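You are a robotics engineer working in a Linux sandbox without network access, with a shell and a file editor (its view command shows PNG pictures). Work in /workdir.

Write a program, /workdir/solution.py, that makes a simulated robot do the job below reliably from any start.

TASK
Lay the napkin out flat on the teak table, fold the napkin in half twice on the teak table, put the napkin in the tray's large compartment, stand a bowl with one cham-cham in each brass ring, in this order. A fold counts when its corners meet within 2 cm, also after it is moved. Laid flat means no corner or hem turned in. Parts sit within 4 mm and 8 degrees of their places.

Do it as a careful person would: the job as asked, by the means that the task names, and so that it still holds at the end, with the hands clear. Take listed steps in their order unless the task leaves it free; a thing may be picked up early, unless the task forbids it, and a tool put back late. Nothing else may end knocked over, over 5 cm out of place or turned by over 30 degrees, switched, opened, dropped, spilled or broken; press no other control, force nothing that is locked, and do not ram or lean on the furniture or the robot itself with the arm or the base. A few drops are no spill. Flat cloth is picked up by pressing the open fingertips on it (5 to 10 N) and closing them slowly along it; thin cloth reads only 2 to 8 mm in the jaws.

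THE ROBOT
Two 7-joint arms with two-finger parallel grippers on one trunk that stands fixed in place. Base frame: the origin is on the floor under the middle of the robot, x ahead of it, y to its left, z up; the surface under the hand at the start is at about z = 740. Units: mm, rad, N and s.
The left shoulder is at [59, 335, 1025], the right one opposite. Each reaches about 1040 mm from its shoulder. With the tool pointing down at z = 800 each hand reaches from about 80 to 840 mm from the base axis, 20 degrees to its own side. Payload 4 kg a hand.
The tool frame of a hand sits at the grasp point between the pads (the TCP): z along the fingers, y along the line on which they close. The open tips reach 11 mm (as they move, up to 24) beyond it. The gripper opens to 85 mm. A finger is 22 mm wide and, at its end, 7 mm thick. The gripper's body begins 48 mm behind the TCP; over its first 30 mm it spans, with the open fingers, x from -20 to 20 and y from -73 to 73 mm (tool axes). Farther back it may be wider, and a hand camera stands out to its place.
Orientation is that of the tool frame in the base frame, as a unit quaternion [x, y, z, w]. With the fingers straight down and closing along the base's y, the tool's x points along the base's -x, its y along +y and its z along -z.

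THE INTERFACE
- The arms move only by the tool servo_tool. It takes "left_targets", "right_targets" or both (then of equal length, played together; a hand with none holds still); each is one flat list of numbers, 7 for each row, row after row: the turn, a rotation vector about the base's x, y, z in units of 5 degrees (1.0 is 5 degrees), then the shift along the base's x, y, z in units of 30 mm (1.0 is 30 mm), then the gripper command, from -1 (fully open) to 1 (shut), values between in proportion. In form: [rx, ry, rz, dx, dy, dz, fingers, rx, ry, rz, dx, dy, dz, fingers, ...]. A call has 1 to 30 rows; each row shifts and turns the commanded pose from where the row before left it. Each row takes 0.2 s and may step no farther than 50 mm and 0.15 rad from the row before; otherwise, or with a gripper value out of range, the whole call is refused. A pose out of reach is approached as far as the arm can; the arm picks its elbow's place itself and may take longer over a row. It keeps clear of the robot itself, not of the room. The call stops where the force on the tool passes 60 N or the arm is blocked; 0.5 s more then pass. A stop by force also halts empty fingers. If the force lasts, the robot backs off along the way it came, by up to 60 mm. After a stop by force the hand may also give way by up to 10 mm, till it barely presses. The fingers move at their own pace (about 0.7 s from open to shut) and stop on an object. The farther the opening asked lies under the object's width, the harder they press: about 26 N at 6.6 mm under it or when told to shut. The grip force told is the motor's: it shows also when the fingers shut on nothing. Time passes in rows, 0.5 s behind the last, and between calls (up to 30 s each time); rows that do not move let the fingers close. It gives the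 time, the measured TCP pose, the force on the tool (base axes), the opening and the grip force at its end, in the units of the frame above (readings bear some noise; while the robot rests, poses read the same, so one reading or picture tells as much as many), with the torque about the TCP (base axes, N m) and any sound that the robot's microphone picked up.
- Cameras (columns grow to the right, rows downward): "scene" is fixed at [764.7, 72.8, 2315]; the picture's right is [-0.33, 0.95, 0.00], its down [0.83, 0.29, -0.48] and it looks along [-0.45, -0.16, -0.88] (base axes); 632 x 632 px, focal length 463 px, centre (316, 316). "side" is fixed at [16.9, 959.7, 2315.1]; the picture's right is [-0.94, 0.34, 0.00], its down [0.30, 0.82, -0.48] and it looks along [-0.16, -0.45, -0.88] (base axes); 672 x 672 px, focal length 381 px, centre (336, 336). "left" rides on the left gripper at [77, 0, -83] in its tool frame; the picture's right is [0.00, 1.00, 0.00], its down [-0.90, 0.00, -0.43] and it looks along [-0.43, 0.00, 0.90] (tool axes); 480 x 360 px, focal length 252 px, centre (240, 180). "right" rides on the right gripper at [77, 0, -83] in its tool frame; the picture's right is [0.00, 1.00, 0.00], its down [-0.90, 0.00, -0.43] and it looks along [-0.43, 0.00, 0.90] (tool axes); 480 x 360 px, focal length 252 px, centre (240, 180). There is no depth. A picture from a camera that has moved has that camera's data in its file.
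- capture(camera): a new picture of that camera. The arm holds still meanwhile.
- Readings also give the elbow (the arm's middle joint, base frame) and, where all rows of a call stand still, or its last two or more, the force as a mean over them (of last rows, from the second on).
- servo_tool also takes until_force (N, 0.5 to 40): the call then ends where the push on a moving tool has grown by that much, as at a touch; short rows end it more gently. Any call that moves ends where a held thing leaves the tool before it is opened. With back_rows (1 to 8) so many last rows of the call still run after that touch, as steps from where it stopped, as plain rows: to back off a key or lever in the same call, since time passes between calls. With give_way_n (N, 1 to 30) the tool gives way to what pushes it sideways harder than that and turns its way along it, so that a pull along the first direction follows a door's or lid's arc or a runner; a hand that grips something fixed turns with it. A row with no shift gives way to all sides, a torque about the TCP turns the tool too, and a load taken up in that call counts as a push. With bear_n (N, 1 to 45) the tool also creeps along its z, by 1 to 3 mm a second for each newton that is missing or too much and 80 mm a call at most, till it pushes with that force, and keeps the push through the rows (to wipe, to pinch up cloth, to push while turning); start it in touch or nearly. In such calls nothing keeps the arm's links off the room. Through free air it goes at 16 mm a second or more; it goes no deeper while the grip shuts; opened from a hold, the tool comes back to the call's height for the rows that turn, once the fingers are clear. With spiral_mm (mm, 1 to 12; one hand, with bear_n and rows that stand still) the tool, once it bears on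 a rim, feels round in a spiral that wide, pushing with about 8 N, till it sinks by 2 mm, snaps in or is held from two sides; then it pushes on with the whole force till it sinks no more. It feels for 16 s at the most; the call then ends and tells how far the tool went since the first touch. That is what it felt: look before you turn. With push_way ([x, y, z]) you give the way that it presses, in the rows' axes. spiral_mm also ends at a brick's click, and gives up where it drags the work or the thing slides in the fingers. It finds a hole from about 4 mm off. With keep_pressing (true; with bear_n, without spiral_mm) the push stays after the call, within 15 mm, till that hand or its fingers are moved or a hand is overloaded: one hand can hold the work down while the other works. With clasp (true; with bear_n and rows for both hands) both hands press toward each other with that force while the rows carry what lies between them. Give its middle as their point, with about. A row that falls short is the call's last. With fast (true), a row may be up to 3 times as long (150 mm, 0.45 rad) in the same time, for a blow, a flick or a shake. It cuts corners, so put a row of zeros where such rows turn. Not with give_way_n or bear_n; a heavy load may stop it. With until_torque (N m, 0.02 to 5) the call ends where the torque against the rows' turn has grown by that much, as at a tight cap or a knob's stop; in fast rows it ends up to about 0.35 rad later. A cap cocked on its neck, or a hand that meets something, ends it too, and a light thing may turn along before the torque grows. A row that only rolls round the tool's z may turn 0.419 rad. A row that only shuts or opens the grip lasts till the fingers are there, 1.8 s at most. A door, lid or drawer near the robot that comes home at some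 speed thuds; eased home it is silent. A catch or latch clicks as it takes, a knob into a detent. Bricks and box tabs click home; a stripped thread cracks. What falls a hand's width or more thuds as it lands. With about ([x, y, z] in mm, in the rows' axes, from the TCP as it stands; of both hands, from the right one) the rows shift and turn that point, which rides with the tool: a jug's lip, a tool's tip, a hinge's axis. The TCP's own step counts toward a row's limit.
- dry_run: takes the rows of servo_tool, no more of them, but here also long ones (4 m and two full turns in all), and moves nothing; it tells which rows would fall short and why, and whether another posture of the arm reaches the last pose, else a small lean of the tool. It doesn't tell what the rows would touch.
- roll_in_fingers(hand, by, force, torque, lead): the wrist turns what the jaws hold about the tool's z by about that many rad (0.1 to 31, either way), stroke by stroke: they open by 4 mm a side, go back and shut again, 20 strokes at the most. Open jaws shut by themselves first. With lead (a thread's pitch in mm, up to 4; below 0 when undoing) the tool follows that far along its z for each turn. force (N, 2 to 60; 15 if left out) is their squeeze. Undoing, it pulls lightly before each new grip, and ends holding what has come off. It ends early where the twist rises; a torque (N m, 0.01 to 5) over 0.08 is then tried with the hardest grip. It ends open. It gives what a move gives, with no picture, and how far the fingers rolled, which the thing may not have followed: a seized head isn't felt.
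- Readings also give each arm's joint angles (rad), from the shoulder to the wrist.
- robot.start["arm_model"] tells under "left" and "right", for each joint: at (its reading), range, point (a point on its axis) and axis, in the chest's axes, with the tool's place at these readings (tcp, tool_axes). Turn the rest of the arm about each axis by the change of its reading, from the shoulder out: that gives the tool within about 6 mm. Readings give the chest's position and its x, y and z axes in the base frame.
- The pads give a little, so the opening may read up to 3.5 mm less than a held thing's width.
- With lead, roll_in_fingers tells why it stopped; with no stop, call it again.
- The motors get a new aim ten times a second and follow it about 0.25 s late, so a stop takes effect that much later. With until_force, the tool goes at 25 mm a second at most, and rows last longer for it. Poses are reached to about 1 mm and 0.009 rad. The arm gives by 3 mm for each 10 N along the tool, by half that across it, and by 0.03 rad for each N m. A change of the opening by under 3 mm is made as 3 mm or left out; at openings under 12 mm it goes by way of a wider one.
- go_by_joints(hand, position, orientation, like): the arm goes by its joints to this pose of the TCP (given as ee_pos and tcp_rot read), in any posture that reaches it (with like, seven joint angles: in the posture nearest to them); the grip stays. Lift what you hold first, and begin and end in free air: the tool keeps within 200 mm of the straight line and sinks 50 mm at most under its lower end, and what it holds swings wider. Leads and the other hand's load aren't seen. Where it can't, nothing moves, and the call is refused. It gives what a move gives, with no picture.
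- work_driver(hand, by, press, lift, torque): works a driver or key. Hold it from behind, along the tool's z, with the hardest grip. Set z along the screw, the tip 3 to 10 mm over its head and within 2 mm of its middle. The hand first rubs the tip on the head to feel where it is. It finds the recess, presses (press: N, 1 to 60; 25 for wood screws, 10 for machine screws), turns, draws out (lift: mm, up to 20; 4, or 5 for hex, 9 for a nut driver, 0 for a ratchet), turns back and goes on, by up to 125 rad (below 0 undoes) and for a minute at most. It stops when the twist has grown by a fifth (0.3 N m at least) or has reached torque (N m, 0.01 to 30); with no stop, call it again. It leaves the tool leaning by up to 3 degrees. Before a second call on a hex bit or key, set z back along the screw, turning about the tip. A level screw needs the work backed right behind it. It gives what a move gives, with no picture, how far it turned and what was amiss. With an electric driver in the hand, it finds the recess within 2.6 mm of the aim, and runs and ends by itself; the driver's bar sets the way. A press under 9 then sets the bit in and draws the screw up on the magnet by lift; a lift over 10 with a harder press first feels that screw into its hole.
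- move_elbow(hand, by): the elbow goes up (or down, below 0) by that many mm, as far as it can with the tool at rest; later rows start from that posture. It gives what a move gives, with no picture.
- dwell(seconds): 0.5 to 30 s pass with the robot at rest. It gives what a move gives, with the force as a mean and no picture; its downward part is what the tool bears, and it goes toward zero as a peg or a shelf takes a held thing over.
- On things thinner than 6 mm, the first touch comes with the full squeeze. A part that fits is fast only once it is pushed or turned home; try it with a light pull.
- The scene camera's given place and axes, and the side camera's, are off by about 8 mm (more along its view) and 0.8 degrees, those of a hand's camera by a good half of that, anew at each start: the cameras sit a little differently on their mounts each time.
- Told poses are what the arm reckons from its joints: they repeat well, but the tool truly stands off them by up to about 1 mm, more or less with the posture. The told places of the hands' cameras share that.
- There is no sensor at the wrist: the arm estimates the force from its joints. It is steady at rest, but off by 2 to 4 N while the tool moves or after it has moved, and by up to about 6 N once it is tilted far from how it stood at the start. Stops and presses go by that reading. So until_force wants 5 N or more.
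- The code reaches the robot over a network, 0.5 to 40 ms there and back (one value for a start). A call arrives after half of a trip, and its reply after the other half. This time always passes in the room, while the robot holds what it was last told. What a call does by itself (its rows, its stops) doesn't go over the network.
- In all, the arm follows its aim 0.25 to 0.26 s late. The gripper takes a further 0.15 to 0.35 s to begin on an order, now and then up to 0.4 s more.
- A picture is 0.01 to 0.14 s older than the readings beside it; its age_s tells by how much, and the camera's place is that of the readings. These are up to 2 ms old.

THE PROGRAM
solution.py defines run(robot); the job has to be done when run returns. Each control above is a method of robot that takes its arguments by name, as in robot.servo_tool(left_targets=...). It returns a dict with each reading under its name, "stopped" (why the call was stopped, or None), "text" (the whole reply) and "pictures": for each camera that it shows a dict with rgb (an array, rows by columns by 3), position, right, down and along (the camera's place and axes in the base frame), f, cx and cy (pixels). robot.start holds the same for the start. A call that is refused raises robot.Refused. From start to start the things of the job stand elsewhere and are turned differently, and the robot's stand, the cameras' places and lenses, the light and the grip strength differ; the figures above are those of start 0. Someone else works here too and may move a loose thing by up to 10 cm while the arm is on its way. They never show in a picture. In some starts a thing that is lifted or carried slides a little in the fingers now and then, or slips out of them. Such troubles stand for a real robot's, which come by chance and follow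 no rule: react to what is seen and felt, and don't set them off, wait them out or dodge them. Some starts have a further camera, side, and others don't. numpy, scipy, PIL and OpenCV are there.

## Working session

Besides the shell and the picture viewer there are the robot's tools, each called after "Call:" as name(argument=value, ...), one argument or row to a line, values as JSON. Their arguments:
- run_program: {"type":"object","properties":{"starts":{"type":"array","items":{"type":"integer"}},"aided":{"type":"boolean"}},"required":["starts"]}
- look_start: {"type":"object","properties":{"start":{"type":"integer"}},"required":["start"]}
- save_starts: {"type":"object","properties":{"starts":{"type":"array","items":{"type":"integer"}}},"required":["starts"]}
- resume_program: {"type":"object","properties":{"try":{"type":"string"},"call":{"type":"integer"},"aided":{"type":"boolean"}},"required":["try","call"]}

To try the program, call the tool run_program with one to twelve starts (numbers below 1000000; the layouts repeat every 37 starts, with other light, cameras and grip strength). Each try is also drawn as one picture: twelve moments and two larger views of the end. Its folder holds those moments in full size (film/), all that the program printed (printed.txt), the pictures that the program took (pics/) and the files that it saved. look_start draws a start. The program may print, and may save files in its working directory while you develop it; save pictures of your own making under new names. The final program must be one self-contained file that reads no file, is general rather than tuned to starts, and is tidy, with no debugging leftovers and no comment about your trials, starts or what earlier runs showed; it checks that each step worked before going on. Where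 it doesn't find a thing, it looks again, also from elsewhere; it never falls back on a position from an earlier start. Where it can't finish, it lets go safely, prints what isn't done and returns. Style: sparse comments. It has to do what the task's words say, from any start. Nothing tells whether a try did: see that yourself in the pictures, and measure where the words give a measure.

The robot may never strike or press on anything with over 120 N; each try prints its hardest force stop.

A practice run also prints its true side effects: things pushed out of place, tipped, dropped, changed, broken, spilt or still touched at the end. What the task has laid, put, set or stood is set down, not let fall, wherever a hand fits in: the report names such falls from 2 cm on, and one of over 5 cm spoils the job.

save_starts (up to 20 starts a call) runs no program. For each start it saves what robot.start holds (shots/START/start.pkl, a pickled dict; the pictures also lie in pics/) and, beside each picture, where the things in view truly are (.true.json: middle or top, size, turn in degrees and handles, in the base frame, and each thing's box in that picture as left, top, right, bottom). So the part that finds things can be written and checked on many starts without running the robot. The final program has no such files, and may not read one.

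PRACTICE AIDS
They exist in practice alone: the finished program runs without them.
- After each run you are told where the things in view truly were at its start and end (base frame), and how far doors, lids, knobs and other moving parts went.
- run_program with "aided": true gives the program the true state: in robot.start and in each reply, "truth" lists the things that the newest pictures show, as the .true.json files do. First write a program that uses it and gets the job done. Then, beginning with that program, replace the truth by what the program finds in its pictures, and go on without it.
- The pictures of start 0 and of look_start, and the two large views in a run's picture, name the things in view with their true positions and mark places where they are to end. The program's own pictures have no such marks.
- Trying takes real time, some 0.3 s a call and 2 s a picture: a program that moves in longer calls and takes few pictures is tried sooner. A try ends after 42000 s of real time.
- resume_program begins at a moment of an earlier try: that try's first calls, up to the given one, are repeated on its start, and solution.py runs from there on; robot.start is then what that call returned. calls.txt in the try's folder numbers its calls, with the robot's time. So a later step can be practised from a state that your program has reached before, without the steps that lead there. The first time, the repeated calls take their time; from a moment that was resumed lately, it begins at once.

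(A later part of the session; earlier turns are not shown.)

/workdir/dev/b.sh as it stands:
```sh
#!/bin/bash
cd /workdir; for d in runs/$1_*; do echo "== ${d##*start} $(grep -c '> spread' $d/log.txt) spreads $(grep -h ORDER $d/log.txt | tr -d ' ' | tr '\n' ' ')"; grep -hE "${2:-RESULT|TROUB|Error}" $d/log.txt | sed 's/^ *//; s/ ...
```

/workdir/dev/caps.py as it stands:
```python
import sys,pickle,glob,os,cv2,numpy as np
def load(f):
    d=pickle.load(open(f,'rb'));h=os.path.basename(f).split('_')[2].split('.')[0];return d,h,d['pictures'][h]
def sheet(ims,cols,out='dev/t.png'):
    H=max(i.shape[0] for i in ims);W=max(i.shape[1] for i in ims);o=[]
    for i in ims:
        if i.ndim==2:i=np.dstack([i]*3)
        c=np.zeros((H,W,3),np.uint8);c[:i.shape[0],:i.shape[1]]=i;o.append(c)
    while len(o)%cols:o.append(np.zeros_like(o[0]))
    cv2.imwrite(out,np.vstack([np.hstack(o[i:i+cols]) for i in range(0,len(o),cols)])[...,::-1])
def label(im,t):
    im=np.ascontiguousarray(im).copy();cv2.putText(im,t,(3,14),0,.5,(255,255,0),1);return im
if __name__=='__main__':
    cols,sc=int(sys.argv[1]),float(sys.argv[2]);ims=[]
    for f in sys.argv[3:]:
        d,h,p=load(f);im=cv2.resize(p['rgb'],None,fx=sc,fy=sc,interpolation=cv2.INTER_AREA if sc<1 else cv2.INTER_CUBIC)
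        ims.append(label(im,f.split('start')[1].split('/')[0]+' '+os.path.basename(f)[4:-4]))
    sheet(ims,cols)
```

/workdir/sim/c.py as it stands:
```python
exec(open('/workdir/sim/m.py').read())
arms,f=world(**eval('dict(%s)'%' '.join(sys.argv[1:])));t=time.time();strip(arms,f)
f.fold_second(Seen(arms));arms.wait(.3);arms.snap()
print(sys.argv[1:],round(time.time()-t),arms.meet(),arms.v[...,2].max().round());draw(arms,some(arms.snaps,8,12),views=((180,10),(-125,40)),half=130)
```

Call:
run_program(
  starts=[851,853,854,855,857,859,861,862,864,871,872,873],
  aided=true,
)

```text
start 851: the program ran to its end; ended at 339 s after 191 calls; force stops 0; side effects: none; picture: runs/107_start851/film.png
truly, at the start (base frame, mm): napkin middle [503.0, -54.0, 763.0], its own corners [[580.0, -128.0, 741.0], [569.0, -22.0, 741.0], [517.0, 51.0, 741.0], [397.0, -135.0, 741.0]], 28% lying open; teak table top [633.0, -42.0, 740.0], turned 90.0 degrees; tray's large compartment top [584.0, -350.0, 744.0], turned 90.0 degrees; steel katori bowl middle [538.0, 360.0, 754.0], turned -87.0 degrees; coconut cham-cham middle [681.0, 274.0, 755.0], turned 168.0 degrees; steel katori bowl middle [400.0, 164.0, 754.0], turned -166.0 degrees; coconut cham-cham middle [670.0, 220.0, 755.0], turned 168.0 degrees; sweets plate middle [675.0, 247.0, 748.0], turned 78.0 degrees; teal tray middle [533.0, -350.0, 749.0], turned -90.0 degrees; large brass crown middle [555.0, 555.0, 747.0], turned -90.0 degrees; chrome bezel middle [665.0, 522.0, 743.0], turned -90.0 degrees
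truly, at the end (base frame, mm): napkin middle [570.0, -365.0, 749.0], its own corners [[626.0, -271.0, 745.0], [642.0, -364.0, 748.0], [637.0, -286.0, 745.0], [628.0, -277.0, 746.0]], 26% lying open; teak table top [633.0, -42.0, 740.0], turned 90.0 degrees; tray's large compartment top [584.0, -350.0, 744.0], turned 90.0 degrees; steel katori bowl middle [538.0, 360.0, 754.0], turned -87.0 degrees; coconut cham-cham middle [681.0, 274.0, 755.0], turned 168.0 degrees; steel katori bowl middle [400.0, 164.0, 754.0], turned -166.0 degrees; coconut cham-cham middle [670.0, 220.0, 755.0], turned 168.0 degrees; burner body middle [555.0, 675.0, 754.0], turned -90.0 degrees; large brass crown middle [555.0, 555.0, 747.0], turned -90.0 degrees

start 853: the program ran to its end; ended at 190 s after 99 calls; force stops 0; side effects: none; picture: runs/107_start853/film.png
truly, at the start (base frame, mm): napkin middle [533.0, -120.0, 766.0], its own corners [[630.0, -144.0, 741.0], [563.0, -73.0, 741.0], [528.0, -30.0, 741.0], [452.0, -220.0, 741.0]], 25% lying open; teak table top [583.0, -142.0, 740.0], turned 90.0 degrees; tray's large compartment top [534.0, -450.0, 744.0], turned 90.0 degrees; steel katori bowl middle [398.0, 240.0, 754.0], turned 144.0 degrees; coconut cham-cham middle [613.0, 137.0, 755.0], turned 157.0 degrees; steel katori bowl middle [408.0, 67.0, 754.0], turned 107.0 degrees; coconut cham-cham middle [592.0, 86.0, 755.0], turned 157.0 degrees; teal tray middle [483.0, -450.0, 749.0], turned -90.0 degrees; sweets plate middle [602.0, 111.0, 748.0], turned 67.0 degrees
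truly, at the end (base frame, mm): napkin middle [394.0, -153.0, 751.0], its own corners [[282.0, -141.0, 740.0], [543.0, -126.0, 757.0], [564.0, -123.0, 749.0], [300.0, -137.0, 741.0]], 28% lying open; teak table top [583.0, -142.0, 740.0], turned 90.0 degrees; tray's large compartment top [534.0, -450.0, 744.0], turned 90.0 degrees; steel katori bowl middle [398.0, 240.0, 754.0], turned 144.0 degrees; coconut cham-cham middle [613.0, 137.0, 755.0], turned 157.0 degrees; steel katori bowl middle [408.0, 67.0, 754.0], turned 107.0 degrees; coconut cham-cham middle [592.0, 86.0, 755.0], turned 157.0 degrees; burner body middle [505.0, 575.0, 754.0], turned -90.0 degrees; teal tray middle [483.0, -450.0, 749.0], turned -90.0 degrees; large brass crown middle [505.0, 455.0, 747.0], turned -90.0 degrees; table stove middle [585.0, 760.0, 775.0], turned -90.0 degrees
Trying again: a hand fell short
Trying again: the napkin does not lie as it should
Trying again: enough
Trying again: enough
Trying again: enough
Not done: the napkin is not folded twice and in the tray

start 854: the program ran to its end; ended at 389 s after 216 calls; force stops 0; side effects: none; picture: runs/107_start854/film.png
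truly, at the start (base frame, mm): napkin middle [395.0, 90.0, 767.0], its own corners [[482.0, 33.0, 741.0], [439.0, 132.0, 742.0], [392.0, 205.0, 741.0], [290.0, 13.0, 741.0]], 26% lying open; teak table top [483.0, 8.0, 740.0], turned 90.0 degrees; tray's large compartment top [434.0, -300.0, 744.0], turned 90.0 degrees; steel katori bowl middle [268.0, 447.0, 754.0], turned 66.0 degrees; coconut cham-cham middle [456.0, 315.0, 755.0], turned -176.0 degrees; steel katori bowl middle [279.0, 324.0, 754.0], turned 40.0 degrees; coconut cham-cham middle [460.0, 260.0, 755.0], turned -176.0 degrees; sweets plate middle [458.0, 287.0, 748.0], turned 94.0 degrees; teal tray middle [383.0, -300.0, 749.0], turned -90.0 degrees; chrome bezel middle [515.0, 572.0, 743.0], turned -90.0 degrees; stove knob middle [605.0, 575.0, 751.0], turned -55.0 degrees; large brass crown middle [405.0, 605.0, 747.0], turned -90.0 degrees
truly, at the end (base frame, mm): napkin middle [436.0, -304.0, 748.0], its own corners [[503.0, -222.0, 749.0], [501.0, -226.0, 747.0], [496.0, -225.0, 747.0], [506.0, -232.0, 756.0]], 25% lying open; teak table top [483.0, 8.0, 740.0], turned 90.0 degrees; tray's large compartment top [434.0, -300.0, 744.0], turned 90.0 degrees; steel katori bowl middle [268.0, 447.0, 754.0], turned 66.0 degrees; coconut cham-cham middle [456.0, 315.0, 755.0], turned -176.0 degrees; steel katori bowl middle [279.0, 324.0, 754.0], turned 40.0 degrees; coconut cham-cham middle [460.0, 260.0, 755.0], turned -176.0 degrees; large brass crown middle [405.0, 605.0, 747.0], turned -90.0 degrees; burner body middle [405.0, 725.0, 754.0], turned -90.0 degrees; chrome bezel middle [515.0, 572.0, 743.0], turned -90.0 degrees; blue spill dish middle [552.0, 700.0, 747.0], turned -90.0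 degrees; stove knob middle [605.0, 575.0, 751.0], turned -55.0 degrees; table stove middle [485.0, 910.0, 775.0], turned -90.0 degrees; teal tray middle [383.0, -300.0, 749.0], turned -90.0 degrees
Trying again: the fingers do not hold the cloth

start 855: the program ran to its end; ended at 274 s after 153 calls; force stops 0; side effects: none; picture: runs/107_start855/film.png
truly, at the start (base frame, mm): napkin middle [547.0, -13.0, 762.0], its own corners [[648.0, -47.0, 741.0], [593.0, 40.0, 741.0], [534.0, 83.0, 744.0], [469.0, -113.0, 741.0]], 24% lying open; teak table top [583.0, -42.0, 740.0], turned 90.0 degrees; tray's large compartment top [534.0, -350.0, 744.0], turned 90.0 degrees; steel katori bowl middle [406.0, 364.0, 754.0], turned -136.0 degrees; coconut cham-cham middle [624.0, 197.0, 755.0], turned 152.0 degrees; steel katori bowl middle [365.0, 187.0, 754.0], turned -142.0 degrees; coconut cham-cham middle [598.0, 149.0, 755.0], turned 152.0 degrees; sweets plate middle [611.0, 173.0, 748.0], turned 62.0 degrees; teal tray middle [483.0, -350.0, 749.0], turned -90.0 degrees; large brass crown middle [505.0, 555.0, 747.0], turned -90.0 degrees; chrome bezel middle [615.0, 522.0, 743.0], turned -90.0 degrees; stove knob middle [705.0, 525.0, 751.0], turned -55.0 degrees
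truly, at the end (base frame, mm): napkin middle [539.0, -336.0, 747.0], its own corners [[483.0, -249.0, 745.0], [486.0, -249.0, 746.0], [490.0, -249.0, 747.0], [486.0, -250.0, 751.0]], 26% lying open; teak table top [583.0, -42.0, 740.0], turned 90.0 degrees; tray's large compartment top [534.0, -350.0, 744.0], turned 90.0 degrees; steel katori bowl middle [406.0, 364.0, 754.0], turned -136.0 degrees; coconut cham-cham middle [624.0, 197.0, 755.0], turned 152.0 degrees; steel katori bowl middle [365.0, 187.0, 754.0], turned -142.0 degrees; coconut cham-cham middle [598.0, 149.0, 755.0], turned 152.0 degrees; burner body middle [505.0, 675.0, 754.0], turned -90.0 degrees; large brass crown middle [505.0, 555.0, 747.0], turned -90.0 degrees; teal tray middle [483.0, -351.0, 749.0], turned -90.0 degrees; chrome bezel middle [615.0, 522.0, 743.0], turned -90.0 degrees

start 857: the program ran to its end; ended at 294 s after 147 calls; force stops 0; side effects: none; picture: runs/107_start857/film.png
truly, at the start (base frame, mm): napkin middle [579.0, -140.0, 762.0], its own corners [[669.0, -194.0, 741.0], [622.0, -101.0, 741.0], [579.0, -38.0, 741.0], [483.0, -230.0, 741.0]], 28% lying open; teak table top [633.0, -142.0, 740.0], turned 90.0 degrees; tray's large compartment top [584.0, -450.0, 744.0], turned 90.0 degrees; steel katori bowl middle [438.0, 217.0, 754.0], turned 112.0 degrees; coconut cham-cham middle [629.0, 178.0, 755.0], turned 150.0 degrees; steel katori bowl middle [406.0, 80.0, 754.0], turned -24.0 degrees; coconut cham-cham middle [601.0, 130.0, 755.0], turned 150.0 degrees; sweets plate middle [615.0, 154.0, 748.0], turned 60.0 degrees; teal tray middle [533.0, -450.0, 749.0], turned -90.0 degrees; large brass crown middle [555.0,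 455.0, 747.0], turned -90.0 degrees; chrome bezel middle [665.0, 422.0, 743.0], turned -90.0 degrees; stove knob middle [755.0, 425.0, 751.0], turned -55.0 degrees
truly, at the end (base frame, mm): napkin middle [443.0, -152.0, 746.0], its own corners [[350.0, -147.0, 741.0], [602.0, -159.0, 740.0], [594.0, -190.0, 745.0], [338.0, -185.0, 741.0]], 24% lying open; teak table top [633.0, -142.0, 740.0], turned 90.0 degrees; tray's large compartment top [584.0, -450.0, 744.0], turned 90.0 degrees; steel katori bowl middle [438.0, 217.0, 754.0], turned 112.0 degrees; coconut cham-cham middle [629.0, 178.0, 755.0], turned 150.0 degrees; steel katori bowl middle [406.0, 80.0, 754.0], turned -24.0 degrees; coconut cham-cham middle [601.0, 130.0, 755.0], turned 150.0 degrees; burner body middle [555.0, 575.0, 754.0], turned -90.0 degrees; teal tray middle [533.0, -450.0, 749.0], turned -90.0 degrees; large brass crown middle [555.0, 455.0, 747.0], turned -90.0 degrees; table stove middle [635.0, 760.0, 775.0], turned -90.0 degrees
Trying again: a hand fell short
Trying again: the napkin does not lie as it should
Trying again: enough
Trying again: enough
Trying again: enough
Not done: the napkin is not folded twice and in the tray

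start 859: the program ran to its end; ended at 634 s after 348 calls; force stops 0; side effects: none; picture: runs/107_start859/film.png
truly, at the start (base frame, mm): napkin middle [493.0, -19.0, 763.0], its own corners [[574.0, -83.0, 741.0], [544.0, 11.0, 741.0], [493.0, 68.0, 741.0], [402.0, -107.0, 741.0]], 25% lying open; teak table top [583.0, -92.0, 740.0], turned 90.0 degrees; tray's large compartment top [534.0, -400.0, 744.0], turned 90.0 degrees; steel katori bowl middle [356.0, 299.0, 754.0], turned -138.0 degrees; coconut cham-cham middle [521.0, 174.0, 755.0], turned 168.0 degrees; steel katori bowl middle [492.0, 327.0, 754.0], turned 74.0 degrees; coconut cham-cham middle [510.0, 120.0, 755.0], turned 168.0 degrees; teal tray middle [483.0, -400.0, 749.0], turned -90.0 degrees; sweets plate middle [516.0, 147.0, 748.0], turned 78.0 degrees
truly, at the end (base frame, mm): napkin middle [533.0, -415.0, 747.0], its own corners [[458.0, -339.0, 747.0], [462.0, -340.0, 746.0], [464.0, -337.0, 745.0], [459.0, -354.0, 758.0]], 26% lying open; teak table top [583.0, -92.0, 740.0], turned 90.0 degrees; tray's large compartment top [534.0, -400.0, 744.0], turned 90.0 degrees; steel katori bowl middle [356.0, 299.0, 754.0], turned -138.0 degrees; coconut cham-cham middle [521.0, 174.0, 755.0], turned 168.0 degrees; steel katori bowl middle [492.0, 327.0, 754.0], turned 74.0 degrees; coconut cham-cham middle [510.0, 120.0, 755.0], turned 168.0 degrees; burner body middle [505.0, 625.0, 754.0], turned -90.0 degrees; large brass crown middle [505.0, 505.0, 747.0], turned -90.0 degrees; teal tray middle [483.0, -400.0, 749.0], turned -90.0 degrees; table stove middle [585.0, 810.0, 775.0], turned -90.0 degrees

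start 861: the program ran to its end; ended at 214 s after 122 calls; force stops 0; side effects: none; picture: runs/107_start861/film.png
truly, at the start (base frame, mm): napkin middle [405.0, -20.0, 762.0], its own corners [[484.0, -97.0, 741.0], [465.0, 8.0, 741.0], [429.0, 71.0, 746.0], [280.0, -63.0, 741.0]], 28% lying open; teak table top [533.0, -42.0, 740.0], turned 90.0 degrees; tray's large compartment top [484.0, -350.0, 744.0], turned 90.0 degrees; steel katori bowl middle [297.0, 329.0, 754.0], turned 173.0 degrees; coconut cham-cham middle [468.0, 271.0, 755.0], turned -164.0 degrees; steel katori bowl middle [323.0, 211.0, 754.0], turned -163.0 degrees; coconut cham-cham middle [484.0, 218.0, 755.0], turned -164.0 degrees; sweets plate middle [476.0, 245.0, 748.0], turned 106.0 degrees; teal tray middle [433.0, -350.0, 749.0], turned -90.0 degrees; chrome bezel middle [565.0, 522.0, 743.0], turned -90.0 degrees; large brass crown middle [455.0, 555.0, 747.0], turned -90.0 degrees; stove knob middle [655.0, 525.0, 751.0], turned -55.0 degrees
truly, at the end (base frame, mm): napkin middle [486.0, -367.0, 748.0], its own corners [[408.0, -295.0, 745.0], [412.0, -297.0, 746.0], [413.0, -344.0, 750.0], [444.0, -282.0, 745.0]], 24% lying open; teak table top [533.0, -42.0, 740.0], turned 90.0 degrees; tray's large compartment top [484.0, -350.0, 744.0], turned 90.0 degrees; steel katori bowl middle [297.0, 329.0, 754.0], turned 173.0 degrees; coconut cham-cham middle [468.0, 271.0, 755.0], turned -164.0 degrees; steel katori bowl middle [323.0, 211.0, 754.0], turned -163.0 degrees; coconut cham-cham middle [484.0, 218.0, 755.0], turned -164.0 degrees; burner body middle [455.0, 675.0, 754.0], turned -90.0 degrees; large brass crown middle [455.0, 555.0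, 747.0], turned -90.0 degrees; chrome bezel middle [565.0, 522.0, 743.0], turned -90.0 degrees; teal tray middle [433.0, -350.0, 749.0], turned -90.0 degrees; blue spill dish middle [602.0, 650.0, 747.0], turned -90.0 degrees; table stove middle [535.0, 860.0, 775.0], turned -90.0 degrees

start 862: the program ran to its end; ended at 276 s after 153 calls; force stops 0; side effects: none; picture: runs/107_start862/film.png
truly, at the start (base frame, mm): napkin middle [628.0, -113.0, 765.0], its own corners [[734.0, -132.0, 741.0], [714.0, -39.0, 741.0], [588.0, -21.0, 742.0], [547.0, -219.0, 741.0]], 29% lying open; teak table top [683.0, -92.0, 740.0], turned 90.0 degrees; tray's large compartment top [634.0, -400.0, 744.0], turned 90.0 degrees; steel katori bowl middle [517.0, 344.0, 754.0], turned -40.0 degrees; coconut cham-cham middle [727.0, 206.0, 755.0], turned -154.0 degrees; steel katori bowl middle [482.0, 144.0, 754.0], turned -150.0 degrees; coconut cham-cham middle [751.0, 156.0, 755.0], turned -154.0 degrees; teal tray middle [583.0, -400.0, 749.0], turned -90.0 degrees; sweets plate middle [739.0, 181.0, 748.0], turned 116.0 degrees; large brass crown middle [605.0, 505.0, 747.0], turned -90.0 degrees
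truly, at the end (base frame, mm): napkin middle [629.0, -405.0, 747.0], its own corners [[573.0, -315.0, 745.0], [572.0, -325.0, 746.0], [561.0, -324.0, 748.0], [563.0, -330.0, 751.0]], 26% lying open; teak table top [683.0, -92.0, 740.0], turned 90.0 degrees; tray's large compartment top [634.0, -400.0, 744.0], turned 90.0 degrees; steel katori bowl middle [517.0, 344.0, 754.0], turned -40.0 degrees; coconut cham-cham middle [727.0, 206.0, 755.0], turned -154.0 degrees; steel katori bowl middle [482.0, 144.0, 754.0], turned -150.0 degrees; coconut cham-cham middle [751.0, 156.0, 755.0], turned -154.0 degrees; burner body middle [605.0, 625.0, 754.0], turned -90.0 degrees; large brass crown middle [605.0, 505.0, 747.0], turned -90.0 degrees

start 864: the program ran to its end; ended at 281 s after 154 calls; force stops 0; side effects: none; picture: runs/107_start864/film.png
truly, at the start (base frame, mm): napkin middle [624.0, 314.0, 763.0], its own corners [[704.0, 241.0, 741.0], [688.0, 343.0, 740.0], [637.0, 405.0, 741.0], [510.0, 240.0, 741.0]], 30% lying open; teak table top [683.0, 308.0, 740.0], turned 90.0 degrees; tray's large compartment top [634.0, 0.0, 744.0], turned 90.0 degrees; steel katori bowl middle [487.0, 676.0, 754.0], turned 100.0 degrees; coconut cham-cham middle [716.0, 561.0, 755.0], turned -155.0 degrees; steel katori bowl middle [477.0, 558.0, 754.0], turned 179.0 degrees; coconut cham-cham middle [739.0, 511.0, 755.0], turned -155.0 degrees; teal tray middle [583.0, 0.0, 749.0], turned -90.0 degrees; sweets plate middle [727.0, 536.0, 748.0], turned 115.0 degrees
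truly, at the end (base frame, mm): napkin middle [635.0, -1.0, 747.0], its own corners [[577.0, 92.0, 745.0], [580.0, 86.0, 746.0], [578.0, 88.0, 753.0], [573.0, 69.0, 752.0]], 26% lying open; teak table top [683.0, 308.0, 740.0], turned 90.0 degrees; tray's large compartment top [634.0, 0.0, 744.0], turned 90.0 degrees; steel katori bowl middle [487.0, 676.0, 754.0], turned 100.0 degrees; coconut cham-cham middle [716.0, 561.0, 755.0], turned -155.0 degrees; steel katori bowl middle [477.0, 558.0, 754.0], turned 179.0 degrees; coconut cham-cham middle [739.0, 511.0, 755.0], turned -155.0 degrees

start 871: the program ran to its end; ended at 398 s after 221 calls; force stops 0; side effects: none; picture: runs/107_start871/film.png
truly, at the start (base frame, mm): napkin middle [434.0, -92.0, 766.0], its own corners [[528.0, -145.0, 741.0], [476.0, -56.0, 741.0], [436.0, 19.0, 741.0], [331.0, -172.0, 741.0]], 27% lying open; teak table top [483.0, -92.0, 740.0], turned 90.0 degrees; tray's large compartment top [434.0, -400.0, 744.0], turned 90.0 degrees; steel katori bowl middle [350.0, 220.0, 754.0], turned -6.0 degrees; coconut cham-cham middle [542.0, 121.0, 755.0], turned 163.0 degrees; steel katori bowl middle [331.0, 114.0, 754.0], turned -77.0 degrees; coconut cham-cham middle [525.0, 68.0, 755.0], turned 163.0 degrees; teal tray middle [383.0, -400.0, 749.0], turned -90.0 degrees; sweets plate middle [534.0, 95.0, 748.0], turned 73.0 degrees
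truly, at the end (base frame, mm): napkin middle [430.0, -427.0, 749.0], its own corners [[352.0, -355.0, 749.0], [359.0, -361.0, 748.0], [358.0, -362.0, 745.0], [352.0, -353.0, 750.0]], 25% lying open; teak table top [483.0, -92.0, 740.0], turned 90.0 degrees; tray's large compartment top [434.0, -406.0, 744.0], turned 91.0 degrees; steel katori bowl middle [350.0, 220.0, 754.0], turned -6.0 degrees; coconut cham-cham middle [540.0, 145.0, 755.0], turned 165.0 degrees; steel katori bowl middle [331.0, 114.0, 754.0], turned -77.0 degrees; coconut cham-cham middle [525.0, 92.0, 755.0], turned 165.0 degrees; burner body middle [405.0, 625.0, 754.0], turned -90.0 degrees; large brass crown middle [405.0, 505.0, 747.0], turned -90.0 degrees; teal tray middle [383.0, -407.0, 749.0], turned -89.0 degrees; table stove middle [485.0, 810.0, 775.0], turned -90.0 degrees; blue spill dish middle [552.0, 600.0, 747.0], turned -90.0 degrees; chrome bezel middle [515.0, 472.0, 743.0], turned -90.0 degrees; stove knob middle [605.0, 475.0, 751.0], turned -55.0 degrees

start 872: the program ran to its end; ended at 261 s after 131 calls; force stops 0; side effects: none; picture: runs/107_start872/film.png
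truly, at the start (base frame, mm): napkin middle [409.0, -228.0, 764.0], its own corners [[495.0, -293.0, 741.0], [470.0, -189.0, 741.0], [443.0, -129.0, 741.0], [284.0, -282.0, 741.0]], 26% lying open; teak table top [533.0, -242.0, 740.0], turned 90.0 degrees; tray's large compartment top [484.0, -550.0, 744.0], turned 90.0 degrees; steel katori bowl middle [335.0, 143.0, 754.0], turned 150.0 degrees; coconut cham-cham middle [548.0, 109.0, 755.0], turned 150.0 degrees; steel katori bowl middle [364.0, -7.0, 754.0], turned -150.0 degrees; coconut cham-cham middle [521.0, 61.0, 755.0], turned 150.0 degrees; sweets plate middle [535.0, 85.0, 748.0], turned 60.0 degrees; teal tray middle [433.0, -550.0, 749.0], turned -90.0 degrees; chrome bezel middle [565.0, 322.0, 743.0], turned -90.0 degrees; large brass crown middle [455.0, 355.0, 747.0], turned -90.0 degrees; stove knob middle [655.0, 325.0, 751.0], turned -55.0 degrees
truly, at the end (base frame, mm): napkin middle [540.0, -256.0, 746.0], its own corners [[681.0, -143.0, 741.0], [381.0, -196.0, 741.0], [378.0, -322.0, 744.0], [691.0, -337.0, 752.0]], 51% lying open; teak table top [533.0, -242.0, 740.0], turned 90.0 degrees; tray's large compartment top [484.0, -550.0, 744.0], turned 90.0 degrees; steel katori bowl middle [335.0, 143.0, 754.0], turned 150.0 degrees; coconut cham-cham middle [548.0, 109.0, 755.0], turned 150.0 degrees; steel katori bowl middle [364.0, -7.0, 754.0], turned -150.0 degrees; coconut cham-cham middle [521.0, 61.0, 755.0], turned 150.0 degrees; teal tray middle [433.0, -550.0, 749.0], turned -90.0 degrees; table stove middle [535.0, 660.0, 775.0], turned -90.0 degrees; burner body middle [455.0, 475.0, 754.0], turned -90.0 degrees; large brass crown middle [455.0, 355.0, 747.0], turned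 -90.0 degrees
Trying again: a hand fell short
Trying again: a hand fell short
Trying again: enough
Trying again: enough
Trying again: enough
Not done: the napkin is not folded twice and in the tray

start 873: the program ran to its end; ended at 442 s after 232 calls; force stops 0; side effects: none; picture: runs/107_start873/film.png
truly, at the start (base frame, mm): napkin middle [686.0, -104.0, 767.0], its own corners [[774.0, -157.0, 741.0], [722.0, -62.0, 740.0], [677.0, -6.0, 741.0], [586.0, -186.0, 748.0]], 24% lying open; teak table top [733.0, -142.0, 740.0], turned 90.0 degrees; tray's large compartment top [684.0, -450.0, 744.0], turned 90.0 degrees; steel katori bowl middle [515.0, 267.0, 754.0], turned -65.0 degrees; coconut cham-cham middle [675.0, 169.0, 755.0], turned -162.0 degrees; steel katori bowl middle [504.0, 80.0, 754.0], turned 83.0 degrees; coconut cham-cham middle [692.0, 117.0, 755.0], turned -162.0 degrees; teal tray middle [633.0, -450.0, 749.0], turned -90.0 degrees; sweets plate middle [684.0, 143.0, 748.0], turned 108.0 degrees; large brass crown middle [655.0, 455.0, 747.0], turned -90.0 degrees
truly, at the end (base frame, mm): napkin middle [634.0, -171.0, 745.0], its own corners [[795.0, -88.0, 741.0], [762.0, -287.0, 741.0], [477.0, -311.0, 745.0], [511.0, -8.0, 750.0]], 82% lying open; teak table top [733.0, -142.0, 740.0], turned 90.0 degrees; tray's large compartment top [684.0, -451.0, 744.0], turned 90.0 degrees; steel katori bowl middle [515.0, 267.0, 754.0], turned -65.0 degrees; coconut cham-cham middle [675.0, 169.0, 755.0], turned -162.0 degrees; steel katori bowl middle [504.0, 80.0, 754.0], turned 83.0 degrees; coconut cham-cham middle [692.0, 117.0, 755.0], turned -162.0 degrees
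Trying again: enough
Trying again: enough
Trying again: enough
Trying again: enough
Not done: the napkin is not folded twice and in the tray
```

```bash
cd /workdir; dev/b.sh 107 'RESULT|TROUB|Error|STAGE (freed|plough)' 14
```

```text
== 851 4 spreads ORDER[1,2,3,0]shear10 
strip u -1 B-A [-1 -2 1] C-D [1 -8 1] len 311 317 rect [157 323] skew -1 C [678. -133. 742.]
 freed max 101 A [-2 -93] B [-7 -80] D [0 8] z [4 11 1 1] C [675 -134] w [29.6, 29.6]
 ploughed max 96 A [-2 -91] B [3 -13] D [0 5] z [4 1 2 1] C [675 -133] w [85.3, 85.3]
 ploughed max 91 A [-16 -85] B [5 -15] D [0 5] z [5 1 2 1] C [675 -145] w [85.3, 85.3]
second max 91 A [3 -86] B [8 -14] D [-1 5] z [5 1 2 1] short [0 5] rect [165 166] v -12
align max 90 A [2 -85] B [7 -13] D [-1 5] z [5 1 3 1] short [0 6] rect [160 168] v 89
stow max 94 A [-1 -88] B [7 -10] D [-1 6] z [8 5 6 5] short [0 8] rect [159 168] v 100
== 853 3 spreads ORDER[3,0,1,2]shear4 
TROUBLE a hand fell short
strip u -1 B-A [4 -18 -1] C-D [3 -21 8] len 262 264 rect [112 293] skew 5 C [543. -126. 757.]
== 854 3 spreads ORDER[3,0,1,2]shear2 
TROUBLE the fingers do not hold the cloth
TROUBLE the fingers do not hold the cloth
strip u -1 B-A [1 -4 1] C-D [6 -3 0] len 312 311 rect [159 327] skew 1 C [630. -71. 746.]
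 freed max 103 A [-12 -100] B [-5 -82] D [-6 3] z [5 8 7 7] C [620 -79] w [30.1, 30.4]
 ploughed max 49 A [-10 -41] B [1 3] D [-5 2] z [26 8 6 6] C [619 -78] w [85.1, 84.8]
 ploughed max 21 A [6 -14] B [2 3] D [-5 3] z [13 8 6 6] C [616 -78] w [85.1, 85.1]
second max 21 A [8 -13] B [2 3] D [-5 2] z [13 8 6 6] short [0 17] rect [163 164] v -7
align max 22 A [7 -14] B [1 3] D [-5 2] z [14 7 6 6] short [0 18] rect [159 166] v 90
smooth max 11 A [2 4] B [2 5] D [-5 2] z [12 6 4 4] short [1 3] rect [155 165] v 93
stow max 19 A [6 -13] B [2 4] D [-4 1] z [15 9 7 7] short [0 21] rect [158 166] v 89
smooth max 15 A [5 -6] B [2 4] D [-4 1] z [16 9 7 7] short [0 14] rect [157 165] v 93
smooth max 15 A [5 -6] B [2 4] D [-5 1] z [16 9 7 7] short [1 14] rect [157 165] v 94
== 855 1 spreads ORDER[3,2,1,0]shear-10 
strip u 1 B-A [0 -2 1] C-D [-1 -8 2] len 310 316 rect [159 322] skew 0 C [635. -37. 743.]
 freed max 90 A [-6 -78] B [-4 -77] D [2 8] z [27 29 3 1] C [630 -32] w [30.0, 30.4]
 ploughed max 18 A [0 -9] B [-2 5] D [2 8] z [8 3 2 1] C [628 -34] w [85.1, 84.7]
 ploughed max 18 A [3 -9] B [-2 5] D [2 8] z [7 3 2 1] C [627 -34] w [84.7, 85.1]
second max 18 A [3 -9] B [-2 5] D [2 8] z [7 3 2 1] short [2 15] rect [161 162] v 1
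align max 19 A [3 -10] B [-2 4] D [2 8] z [7 3 2 1] short [3 17] rect [160 163] v 88
smooth max 15 A [5 -5] B [-3 5] D [3 8] z [7 3 2 1] short [2 11] rect [162 163] v 86
smooth max 13 A [4 -3] B [-2 4] D [2 8] z [7 3 2 1] short [2 10] rect [161 163] v 83
stow max 32 A [9 -27] B [-4 2] D [4 5] z [7 7 6 5] short [3 33] rect [167 170] v 86
smooth max 21 A [6 -15] B [-4 3] D [4 4] z [7 7 6 5] short [5 18] rect [163 165] v 79
smooth max 7 A [0 -1] B [-4 1] D [3 -1] z [11 7 6 5] short [7 3] rect [161 165] v 77
== 857 4 spreads ORDER[0,3,2,1]shear9 
TROUBLE a hand fell short
strip u -1 B-A [38 -12 0] C-D [31 -8 5] len 256 252 rect [82 260] skew -3 C [594. -190. 745.]
== 859 9 spreads ORDER[3,0,1,2]shear-4 
strip u 1 B-A [13 -21 0] C-D [4 -9 10] len 312 300 rect [161 324] skew 1 C [629. -80. 751.]
 freed max 78 A [-13 -69] B [-2 -62] D [-3 7] z [16 32 13 1] C [640 -82] w [30.4, 30.0]
 ploughed max 28 A [-7 -18] B [0 5] D [-4 5] z [17 4 4 1] C [640 -82] w [85.1, 84.7]
 ploughed max 51 A [-1 -9] B [1 5] D [-3 5] z [50 4 4 1] C [639 -83] w [84.7, 85.1]
second max 19 A [7 -8] B [6 4] D [-3 4] z [12 2 2 1] short [0 17] rect [167 170] v -4
align max 19 A [7 -8] B [6 4] D [-3 4] z [12 2 2 1] short [0 16] rect [165 169] v 91
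smooth max 17 A [6 -3] B [6 4] D [-3 4] z [13 2 2 1] short [0 8] rect [166 169] v 90
stow max 22 A [2 -14] B [3 1] D [-2 3] z [18 7 6 5] short [0 18] rect [160 170] v 89
smooth max 22 A [3 -15] B [4 0] D [-2 2] z [18 7 6 5] short [0 18] rect [159 169] v 89
smooth max 22 A [3 -14] B [4 1] D [-2 3] z [18 7 6 5] short [0 17] rect [160 169] v 89
== 861 1 spreads ORDER[3,2,1,0]shear-9 
strip u 1 B-A [3 -5 0] C-D [-2 -5 1] len 315 315 rect [161 321] skew 0 C [628. -38. 742.]
 freed max 117 A [-9 -111] B [-5 -111] D [2 5] z [6 10 2 1] C [624 -41] w [30.4, 30.4]
 ploughed max 67 A [-18 -8] B [2 -62] D [2 5] z [3 7 2 1] C [624 -39] w [85.3, 85.3]
 ploughed max 75 A [-25 14] B [-3 -57] D [3 4] z [1 7 2 1] C [625 -33] w [85.3, 85.3]
second max 72 A [-30 27] B [-5 -40] D [3 4] z [1 7 2 1] short [10 0] rect [161 165] v 1
align max 70 A [-28 25] B [-4 -40] D [2 5] z [1 7 2 1] short [32 0] rect [163 163] v 87
stow max 69 A [-31 16] B [-3 -47] D [4 2] z [5 10 6 5] short [34 0] rect [159 167] v 88
== 862 1 spreads ORDER[3,2,1,0]shear-12 
strip u 1 B-A [2 -9 0] C-D [0 -12 2] len 312 315 rect [162 325] skew 0 C [728. -94. 743.]
 freed max 98 A [1 -84] B [5 -85] D [-1 13] z [5 4 3 1] C [723 -91] w [30.4, 30.4]
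 ploughed max 54 A [2 -41] B [7 1] D [0 11] z [17 7 2 1] C [723 -92] w [85.2, 85.2]
 ploughed max 41 A [-3 -28] B [8 1] D [0 11] z [13 5 2 1] C [722 -91] w [85.2, 85.2]
second max 41 A [-2 -28] B [8 1] D [0 11] z [13 5 2 1] short [0 6] rect [168 169] v 3
align max 43 A [-1 -29] B [9 2] D [0 12] z [13 5 2 1] short [0 10] rect [167 171] v 84
smooth max 30 A [8 -16] B [10 3] D [0 11] z [6 4 2 1] short [2 23] rect [161 171] v 76
smooth max 16 A [9 0] B [12 4] D [0 11] z [7 4 2 1] short [5 6] rect [156 169] v 75
stow max 21 A [9 -8] B [11 -1] D [1 10] z [12 8 6 5] short [2 10] rect [161 171] v 89
smooth max 20 A [8 -8] B [11 -1] D [0 9] z [12 8 6 5] short [5 14] rect [161 172] v 84
smooth max 19 A [8 -6] B [11 -1] D [1 10] z [11 8 6 5] short [5 16] rect [161 170] v 80
== 864 1 spreads ORDER[3,2,1,0]shear-17 
strip u 1 B-A [-1 -8 1] C-D [-2 -11 1] len 313 316 rect [159 324] skew -1 C [729. 306. 742.]
 freed max 110 A [4 -81] B [7 -100] D [2 10] z [6 8 2 1] C [724 307] w [30.0, 30.4]
 ploughed max 28 A [5 -18] B [4 -7] D [3 9] z [8 16 2 1] C [723 306] w [84.8, 84.8]
 ploughed max 29 A [11 -18] B [8 1] D [3 9] z [8 10 2 1] C [723 305] w [84.8, 85.1]
second max 29 A [12 -18] B [8 1] D [3 9] z [8 10 2 1] short [4 21] rect [164 168] v 2
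align max 30 A [11 -18] B [8 2] D [3 10] z [8 11 2 1] short [2 25] rect [167 167] v 88
smooth max 29 A [12 -17] B [8 2] D [2 10] z [8 10 2 1] short [3 22] rect [165 168] v 87
smooth max 28 A [13 -16] B [8 2] D [2 10] z [7 10 2 1] short [4 20] rect [164 168] v 87
stow max 32 A [5 -25] B [2 2] D [4 6] z [11 13 6 5] short [6 29] rect [165 169] v 86
smooth max 24 A [4 -18] B [2 2] D [4 5] z [12 13 6 5] short [5 19] rect [162 165] v 81
smooth max 24 A [4 -18] B [2 2] D [4 5] z [12 13 6 5] short [5 19] rect [163 165] v 81
== 871 4 spreads ORDER[3,0,1,2]shear-6 
strip u 1 B-A [5 2 0] C-D [-5 -9 13] len 303 314 rect [164 319] skew 1 C [624. -91. 754.]
 freed max 87 A [5 -77] B [9 -65] D [6 8] z [18 17 15 1] C [619 -92] w [30.5, 30.0]
 ploughed max 16 A [4 15] B [9 5] D [0 0] z [2 4 3 1] C [641 -63] w [85.1, 85.1]
 ploughed max 17 A [5 16] B [7 8] D [0 0] z [2 4 3 1] C [640 -61] w [85.1, 84.8]
second max 17 A [2 17] B [5 9] D [0 0] z [2 4 3 1] short [4 4] rect [160 173] v 11
align max 16 A [2 16] B [6 10] D [0 0] z [2 3 2 1] short [4 2] rect [162 168] v 89
stow max 12 A [7 8] B [7 6] D [1 -1] z [10 9 8 5] short [0 5] rect [155 170] v 90
== 872 3 spreads ORDER[1,2,3,0]shear11 
TROUBLE a hand fell short
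TROUBLE a hand fell short
TROUBLE a hand fell short
== 873 8 spreads 
```

```bash
cd /workdir; for s in 853 857 872; do echo == $s; grep -A16 '> fold_first' runs/107_start$s/log.txt | grep -vE 'cap_|centred|^ *= \[' | cut -c1-260 | head -9; grep -B2 'TROUBLE' runs/107_start$s/log.txt | cut -c1-420 | head -8; done; echo; grep -hE '^ *(> (spread|toss|open_ear|pull)|= cloth|= TRUE \[)' runs/107_start873/log.txt | cut -c1-90 | tail -32
```

```text
== 853
> fold_first
 #81 servo 153.3 l [ 340.3 -148.6  861.3] F[ 0.1 -0.7 -0.7] w46.0/0.1 r [ 625.7 -155.6  861.3] F[ 0.2 -1.   0.4] w46.4/0.1  
 > pinch {'left': array([ 339.7, -149.8,  741.4,  179.9,    0. ,    0. ,   46. ]), 'right': array([ 625.8, -150.4,  741.4, -180.1,    0. ,    0. ,   46. ])}
  #84 servo 154.7 l [ 339.  -149.7  788.8] F[-1.1 -0.7 -0.8] w46.0/0.1 r [ 625.6 -150.3  788.4] F[-0.6 -0.1  0.1] w46.4/0.0  
  #85 servo 156.2 l [ 340.4 -150.1  762.8] F[0.  0.4 3.1] w46.4/1.0 r [ 626.3 -150.1  762.8] F[-1.8 -0.8  3.4] w46.8/0.2  
  #86 servo 161.2 l [ 340.9 -150.9  765.2] F[0.9 0.3 3.5] w2.0/38.4 r [ 626.8 -150.6  765.5] F[-1.1 -1.7  5. ] w2.0/39.2  
  #87 servo 162.1 l [ 340.1 -149.6  769.5] F[ 0.7  1.2 -2.4] w2.0/38.4 r [ 625.7 -150.2  769.4] F[-0.5 -1.9 -1.3] w2.0/38.4  
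  #88 servo 163.0 l [ 339.7 -150.1  786.8] F[ 0.6 -0.3 -2.7] w2.0/38.4 r [ 625.1 -150.6  787.5] F[-0.3 -1.5 -0.9] w2.0/39.1  
 #89 servo 165.3 l [ 339.9 -156.5  930.2] F[-1.2  0.9 -1.5] w2.0/39.3 r [ 624.2 -173.2  930.4] F[-0.7 -0.4  0.6] w2.0/38.4  ['left hand out of reach, approached as far as the arm can: row 9 (row 9: the arm would meet the other arm; short by 8.0 mm and 0.0 rad)
  #88 servo 163.0 l [ 339.7 -150.1  786.8] F[ 0.6 -0.3 -2.7] w2.0/38.4 r [ 625.1 -150.6  787.5] F[-0.3 -1.5 -0.9] w2.0/39.1  
 #89 servo 165.3 l [ 339.9 -156.5  930.2] F[-1.2  0.9 -1.5] w2.0/39.3 r [ 624.2 -173.2  930.4] F[-0.7 -0.4  0.6] w2.0/38.4  ['left hand out of reach, approached as far as the arm can: row 9 (row 9: the arm would meet the other arm; short by 8.0 mm and 0.0 rad)']
 TROUBLE a hand fell short
== 857
> fold_first
 #129 servo 243.7 l [ 403.1 -159.6  861.1] F[ 0.1 -0.3 -0.5] w45.9/0.0 r [ 686.  -156.6  861. ] F[-2.9  0.1  1.9] w45.9/0.0  
 > pinch {'left': array([ 403.5, -165. ,  741.4,  182. ,    0. ,    0. ,   46. ]), 'right': array([ 686.6, -154.2,  741.4, -178. ,    0. ,    0. ,   46. ])}
  #132 servo 245.2 l [ 403.6 -164.7  789.4] F[0.  1.  0.3] w45.9/0.1 r [ 686.4 -154.6  788.9] F[-1.3  0.5  1.7] w45.9/0.1  
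  #133 servo 246.7 l [ 403.9 -165.   762.9] F[-1.   2.9  5.1] w45.9/1.0 r [ 686.7 -153.5  762.8] F[-3.2  0.   4.9] w45.9/0.4  
  #134 servo 265.2 l [ 404.3 -164.8  765.1] F[-0.2  2.7  5.4] w2.1/16.0 r [ 687.5 -152.9  765.1] F[-2.2  0.8  4.6] w2.1/37.4  
  #135 servo 266.2 l [ 403.7 -165.5  769.4] F[-0.7  1.7  0.2] w2.1/15.8 r [ 686.3 -153.9  769.1] F[-1.6  0.5  0.8] w2.1/37.7  
  #136 servo 267.1 l [ 403.3 -165.5  786.7] F[-1.4  2.3 -0.1] w2.1/16.0 r [ 685.8 -153.9  787.4] F[-1.6 -0.3  0.2] w2.1/37.3  
 #137 servo 272.6 l [ 394.5 -260.7  930. ] F[ 0.   1.1 -1.1] w2.1/16.5 r [ 677.  -269.7  931.2] F[-2.4  2.   1.1] w2.1/36.9  ['left hand out of reach, approached as far as the arm can: row 14 (row 14: the arm would meet the other arm; short by 8.0 mm and 0.0 r
  #136 servo 267.1 l [ 403.3 -165.5  786.7] F[-1.4  2.3 -0.1] w2.1/16.0 r [ 685.8 -153.9  787.4] F[-1.6 -0.3  0.2] w2.1/37.3  
 #137 servo 272.6 l [ 394.5 -260.7  930. ] F[ 0.   1.1 -1.1] w2.1/16.5 r [ 677.  -269.7  931.2] F[-2.4  2.   1.1] w2.1/36.9  ['left hand out of reach, approached as far as the arm can: row 14 (row 14: the arm would meet the other arm; short by 8.0 mm and 0.0 rad)']
 TROUBLE a hand fell short
== 872
> fold_first
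 #107 servo 203.9 l [ 312.2 -255.2  860.7] F[0.5 0.  3.2] w46.4/0.1 r [ 590.4 -230.4  861.5] F[-1.9  0.1 -0.8] w46.4/0.1  
 > pinch {'left': array([ 311.3, -256.5,  741.4,  186.5,    0. ,    0. ,   46. ]), 'right': array([ 590.3, -230.1,  741.4, -173.5,    0. ,    0. ,   46. ])}
  #110 servo 209.3 l [ 310.9 -256.1  788.2] F[ 1.8 -0.8  1.7] w46.4/0.0 r [ 590.5 -230.   788.9] F[ 0.3 -1.5 -1.3] w46.4/0.0  
  #111 servo 210.8 l [ 312.4 -256.8  762.8] F[ 1.  -1.8  4.7] w46.7/0.6 r [ 590.7 -230.7  762.8] F[-1.9 -0.3  4. ] w46.7/0.4  
  #112 servo 219.9 l [ 311.6 -257.1  765.2] F[-0.4 -0.5  8.3] w1.9/24.2 r [ 591.7 -229.3  765.4] F[-1.7  0.   5.5] w1.9/24.2  
  #113 servo 220.8 l [ 311.4 -256.8  769.4] F[ 0.1 -1.8  1.7] w1.9/24.4 r [ 590.9 -230.2  769.8] F[-2.  -1.3 -0.7] w1.9/23.5  
  #114 servo 222.2 l [ 312.1 -257.1  786.1] F[ 0.2 -0.6  1.8] w1.9/23.7 r [ 590.5 -230.3  787.1] F[ 0.6 -0.1 -0.2] w1.9/24.4  
 #115 servo 223.5 l [ 311.8 -253.8  849.1] F[-0.3 -1.5  1.7] w1.9/24.1 r [ 590.7 -233.4  859.6] F[-0.8 -0.8 -1.6] w1.9/23.8  ['left hand out of reach, approached as far as the arm can: row 4 (row 4: the arm would meet the other arm; short by 10.0 mm and 0.017 
  #114 servo 222.2 l [ 312.1 -257.1  786.1] F[ 0.2 -0.6  1.8] w1.9/23.7 r [ 590.5 -230.3  787.1] F[ 0.6 -0.1 -0.2] w1.9/24.4  
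 #115 servo 223.5 l [ 311.8 -253.8  849.1] F[-0.3 -1.5  1.7] w1.9/24.1 r [ 590.7 -233.4  859.6] F[-0.8 -0.8 -1.6] w1.9/23.8  ['left hand out of reach, approached as far as the arm can: row 4 (row 4: the arm would meet the other arm; short by 10.0 mm and 0.017 rad)']
 TROUBLE a hand fell short
--
> let_go
 #116 servo 225.1 l [ 386.1 -264.6  850.5] F[-0.1 -0.4  1.5] w1.9/24.6 r [ 674.2 -246.   848.7] F[-3.5  0.1 -0.6] w1.9/24.3  ['left hand out of reach, approached as far as the arm can: row 3 (row 3: the arm would meet the other arm; short by 11.0 mm and 0.0 rad)']
 TROUBLE a hand fell short
--

= cloth [ 598.6 -146. ] area 0.839 True flat False rect [274.2 316.7] quad [[467, -299], [
= TRUE [[461, -297, 741], [658, -275, 741], [727, 3, 743], [474, 5, 741]] 0.8 768.0 meet [
> spread {'left': array([490.6, -23.3, 741.4, 187.6,   0. ,   0. ,  46. ]), 'right': array
= cloth [ 620.  -149.6] area 0.941 True flat False rect [307.1 319.9] quad [[471, -307], [
= TRUE [[466, -304, 741], [752, -247, 741], [752, 14, 744], [476, -21, 741]] 0.89 758.0 me
> open_ear [ 752.5 -277. ] [ 0.8 -0.6] 28.61603638336873
> open_ear [751.2  13.3] [0.9 0.5] 16.558714115739253
> open_ear [474. -26.] [-0.8  0.5] 13.853065846800092
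= cloth [ 622.8 -150.5] area 0.949 True flat False rect [312.3 319.1] quad [[471, -307], [
= TRUE [[467, -304, 741], [750, -255, 741], [751, 22, 747], [475, -32, 741]] 0.91 757.0 me
> spread {'left': array([482.5, -71. , 741.4, 197.3,   0. ,   0. ,  46. ]), 'right': array
= cloth [ 647.8 -153.6] area 0.883 True flat False rect [298.9 320.2] quad [[537, -326], [
= TRUE [[493, -13, 741], [565, -299, 741], [727, -228, 747], [756, -52, 741]] 0.84 772.0 m
> spread {'left': array([509.6, -42.8, 741.4, 184.7,   0. ,   0. ,  46. ]), 'right': array
= cloth [ 635.9 -165.1] area 0.973 True flat False rect [307.5 320. ] quad [[477, -311], [
= TRUE [[475, -308, 741], [742, -307, 741], [765, -37, 741], [509, -9, 759]] 0.92 765.0 me
> open_ear [ 761. -323.] [ 0.8 -0.6] 16.85307534779471
> open_ear [787.  -28.7] [0.9 0.4] 11.482906296600847
= cloth [ 638.8 -165.3] area 0.990 True flat False rect [314.2 319.1] quad [[476, -310], [
= TRUE [[475, -308, 741], [752, -301, 743], [778, -32, 741], [509, -9, 760]] 0.94 760.0 me
> spread {'left': array([520. , -35.2, 741.4, 185.5,   0. ,   0. ,  46. ]), 'right': array
= cloth [ 622.8 -154. ] area 1.017 True flat False rect [315.7 319.1] quad [[472, -316], [
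= TRUE [[469, -313, 741], [758, -274, 741], [772, 3, 748], [476, -2, 745]] 0.97 757.0 meet
> open_ear [ 774.6 -287.9] [ 0.7 -0.7] 19.496080812748243
= cloth [ 623.  -153.8] area 1.016 True flat False rect [316.7 317.5] quad [[473, -316], [
= TRUE [[469, -313, 741], [754, -275, 741], [772, 3, 748], [476, -2, 745]] 0.97 757.0 meet
> spread {'left': array([483.2, -32.6, 741.4, 168.6,   0. ,   0. ,  46. ]), 'right': array
= cloth [ 662.6 -148.6] area 0.804 True flat False rect [269.5 319.8] quad [[520, -288], [
= TRUE [[747, -303, 742], [546, -259, 755], [565, 24, 748], [755, -31, 741]] 0.77 763.0 me
> spread {'left': array([571.7,  -4.7, 741.4, 172.2,   0. ,   0. ,  46. ]), 'right': array
= cloth [ 621.4 -171.3] area 0.866 True flat False rect [299.5 319.9] quad [[474, -312], [
= TRUE [[795, -88, 741], [762, -287, 741], [477, -311, 745], [511, -8, 750]] 0.82 773.0 me
```

```bash
cd /workdir; cat dev/f4.py dev/c.py dev/z.py; ls runs/107_start851 | tr '\n' ' '
```

```text
import sys,glob,pickle,cv2,numpy as np,re
sys.path.insert(0,'/workdir/dev')
from caps import sheet,label
# f4.py cols size regex glob [half]: first look after that step in each run
cols,size,what=int(sys.argv[1]),int(sys.argv[2]),sys.argv[3];ims=[];h=int(sys.argv[5]) if len(sys.argv)>5 else 120
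for r in sorted(glob.glob(sys.argv[4])):
    for f in sorted(glob.glob(r+'/cloth_*.pkl')):
        d=pickle.load(open(f,'rb'))
        if not re.search(what,d['after']): continue
        im=d['rgb'].astype('f');im=np.ascontiguousarray((255*np.clip(im/np.percentile(im,99),0,1)**.9).astype('u1'))
        lo,hi=d['outline'].min(0),d['outline'].max(0);c=(lo+hi)/2-d['origin'];k=size/(2*h)
        im=cv2.warpAffine(im,np.array([[k,0,size/2-k*c[1]],[0,k,size/2-k*c[0]]]),(size,size),flags=cv2.INTER_CUBIC)
        px=lambda p:tuple(int(round(v)) for v in ((np.array(p[:2])-d['origin']-c)*k+size/2)[::-1])
        if d['truth']:
            for i,p in enumerate(d['truth'][0]['own_corners']): cv2.circle(im,px(p),3,[(255,0,0),(0,200,0),(0,0,255),(255,0,255)][i],-1)
        ims.append(label(im,f.split('start')[1][:3]));break
sheet(ims,cols)
import sys,pickle,cv2,numpy as np
sys.path.insert(0,'/workdir/dev')
from caps import sheet,label
# c.py cols size half files...
cols,size,h=map(int,sys.argv[1:4]);ims=[]
for f in sys.argv[4:]:
    d=pickle.load(open(f,'rb'))
    im=d['rgb'].astype('f');im=np.ascontiguousarray((255*np.clip(im/np.percentile(im,99),0,1)**.9).astype('u1'))
    lo,hi=d['outline'].min(0),d['outline'].max(0);c=(lo+hi)/2-d['origin'];k=size/(2*h)
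    im=cv2.warpAffine(im,np.array([[k,0,size/2-k*c[1]],[0,k,size/2-k*c[0]]]),(size,size),flags=cv2.INTER_CUBIC)
    px=lambda p:tuple(int(round(v)) for v in ((np.array(p[:2])-d['origin']-c)*k+size/2)[::-1])
    if d['truth']:
        for i,p in enumerate(d['truth'][0]['own_corners']): cv2.circle(im,px(p),3,[(255,0,0),(0,200,0),(0,0,255),(255,0,255)][i],-1)
    ims.append(label(im,f.split('start')[1][:3]+' '+f[-6:-4]+' '+d['after'][:14]))
sheet(ims,cols)
import sys,os,cv2,numpy as np
sys.path.insert(0,'/workdir/dev')
from caps import *
# z.py cols scale x0 y0 x1 y1 caps...: brightened crops
cols,sc=int(sys.argv[1]),float(sys.argv[2]);x0,y0,x1,y1=map(int,sys.argv[3:7]);ims=[]
for f in sys.argv[7:]:
    d,h,p=load(f);im=p['rgb'][y0:y1,x0:x1].astype('f');im=(255*np.clip(im/np.percentile(im,99.5),0,1)**.65).astype('u1')
    ims.append(label(cv2.resize(im,None,fx=sc,fy=sc,interpolation=cv2.INTER_CUBIC),f.split('runs/')[1][:3]+' '+f.split('start')[1][:3]+' '+os.path.basename(f)[4:-5]))
sheet(ims,cols)
calls.txt cap_000_left_survey.pkl cap_001_right_survey.pkl cap_002_left_survey.pkl cap_003_right_survey.pkl cap_004_left_survey.pkl cap_005_right_survey.pkl cap_006_left_look_at_napkin.pkl cap_007_right_look_at_napkin.pkl cap_008_left_look_at_napkin.pkl cap_009_right_look_at_napkin.pkl cap_010_left_look_at_napkin.pkl cap_011_right_look_at_napkin.pkl cap_012_left_look_at_napkin.pkl cap_013_right_look_at_napkin.pkl cap_014_left_look_at_napkin.pkl cap_015_right_look_at_napkin.pkl cap_016_left_centred.pkl cap_017_right_centred.pkl cap_018_left_look_at_napkin.pkl cap_019_right_look_at_napkin.pkl cap_020_left_inset.pkl cap_021_right_inset.pkl cap_022_left_fold_second.pkl cap_023_right_fold_second.pkl cap_024_left_fold_second.pkl cap_025_right_fold_second.pkl cap_026_left_fold_second.pkl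 cap_027_right_fold_second.pkl cap_028_left_fold_second.pkl cap_029_right_fold_second.pkl cap_030_left_fold_second.pkl cap_031_right_fold_second.pkl cap_032_left_look_at_napkin.pkl cap_033_right_look_at_napkin.pkl cap_034_left_look_at_napkin.pkl cap_035_right_look_at_napkin.pkl cap_036_right_inset.pkl cap_037_right_stow.pkl cap_038_left_look_at_napkin.pkl cap_039_right_look_at_napkin.pkl cloth_01.pkl cloth_02.pkl cloth_03.pkl cloth_04.pkl cloth_05.pkl cloth_06.pkl cloth_07.pkl cloth_08.pkl cloth_09.pkl cloth_10.pkl film film.png log.txt pics printed.txt solution.py state_103_fold_first.pkl state_119_fold_second.pkl state_171_stow.pkl state_17_spread.pkl state_40_spread.pkl state_61_spread.pkl state_83_spread.pkl 
```

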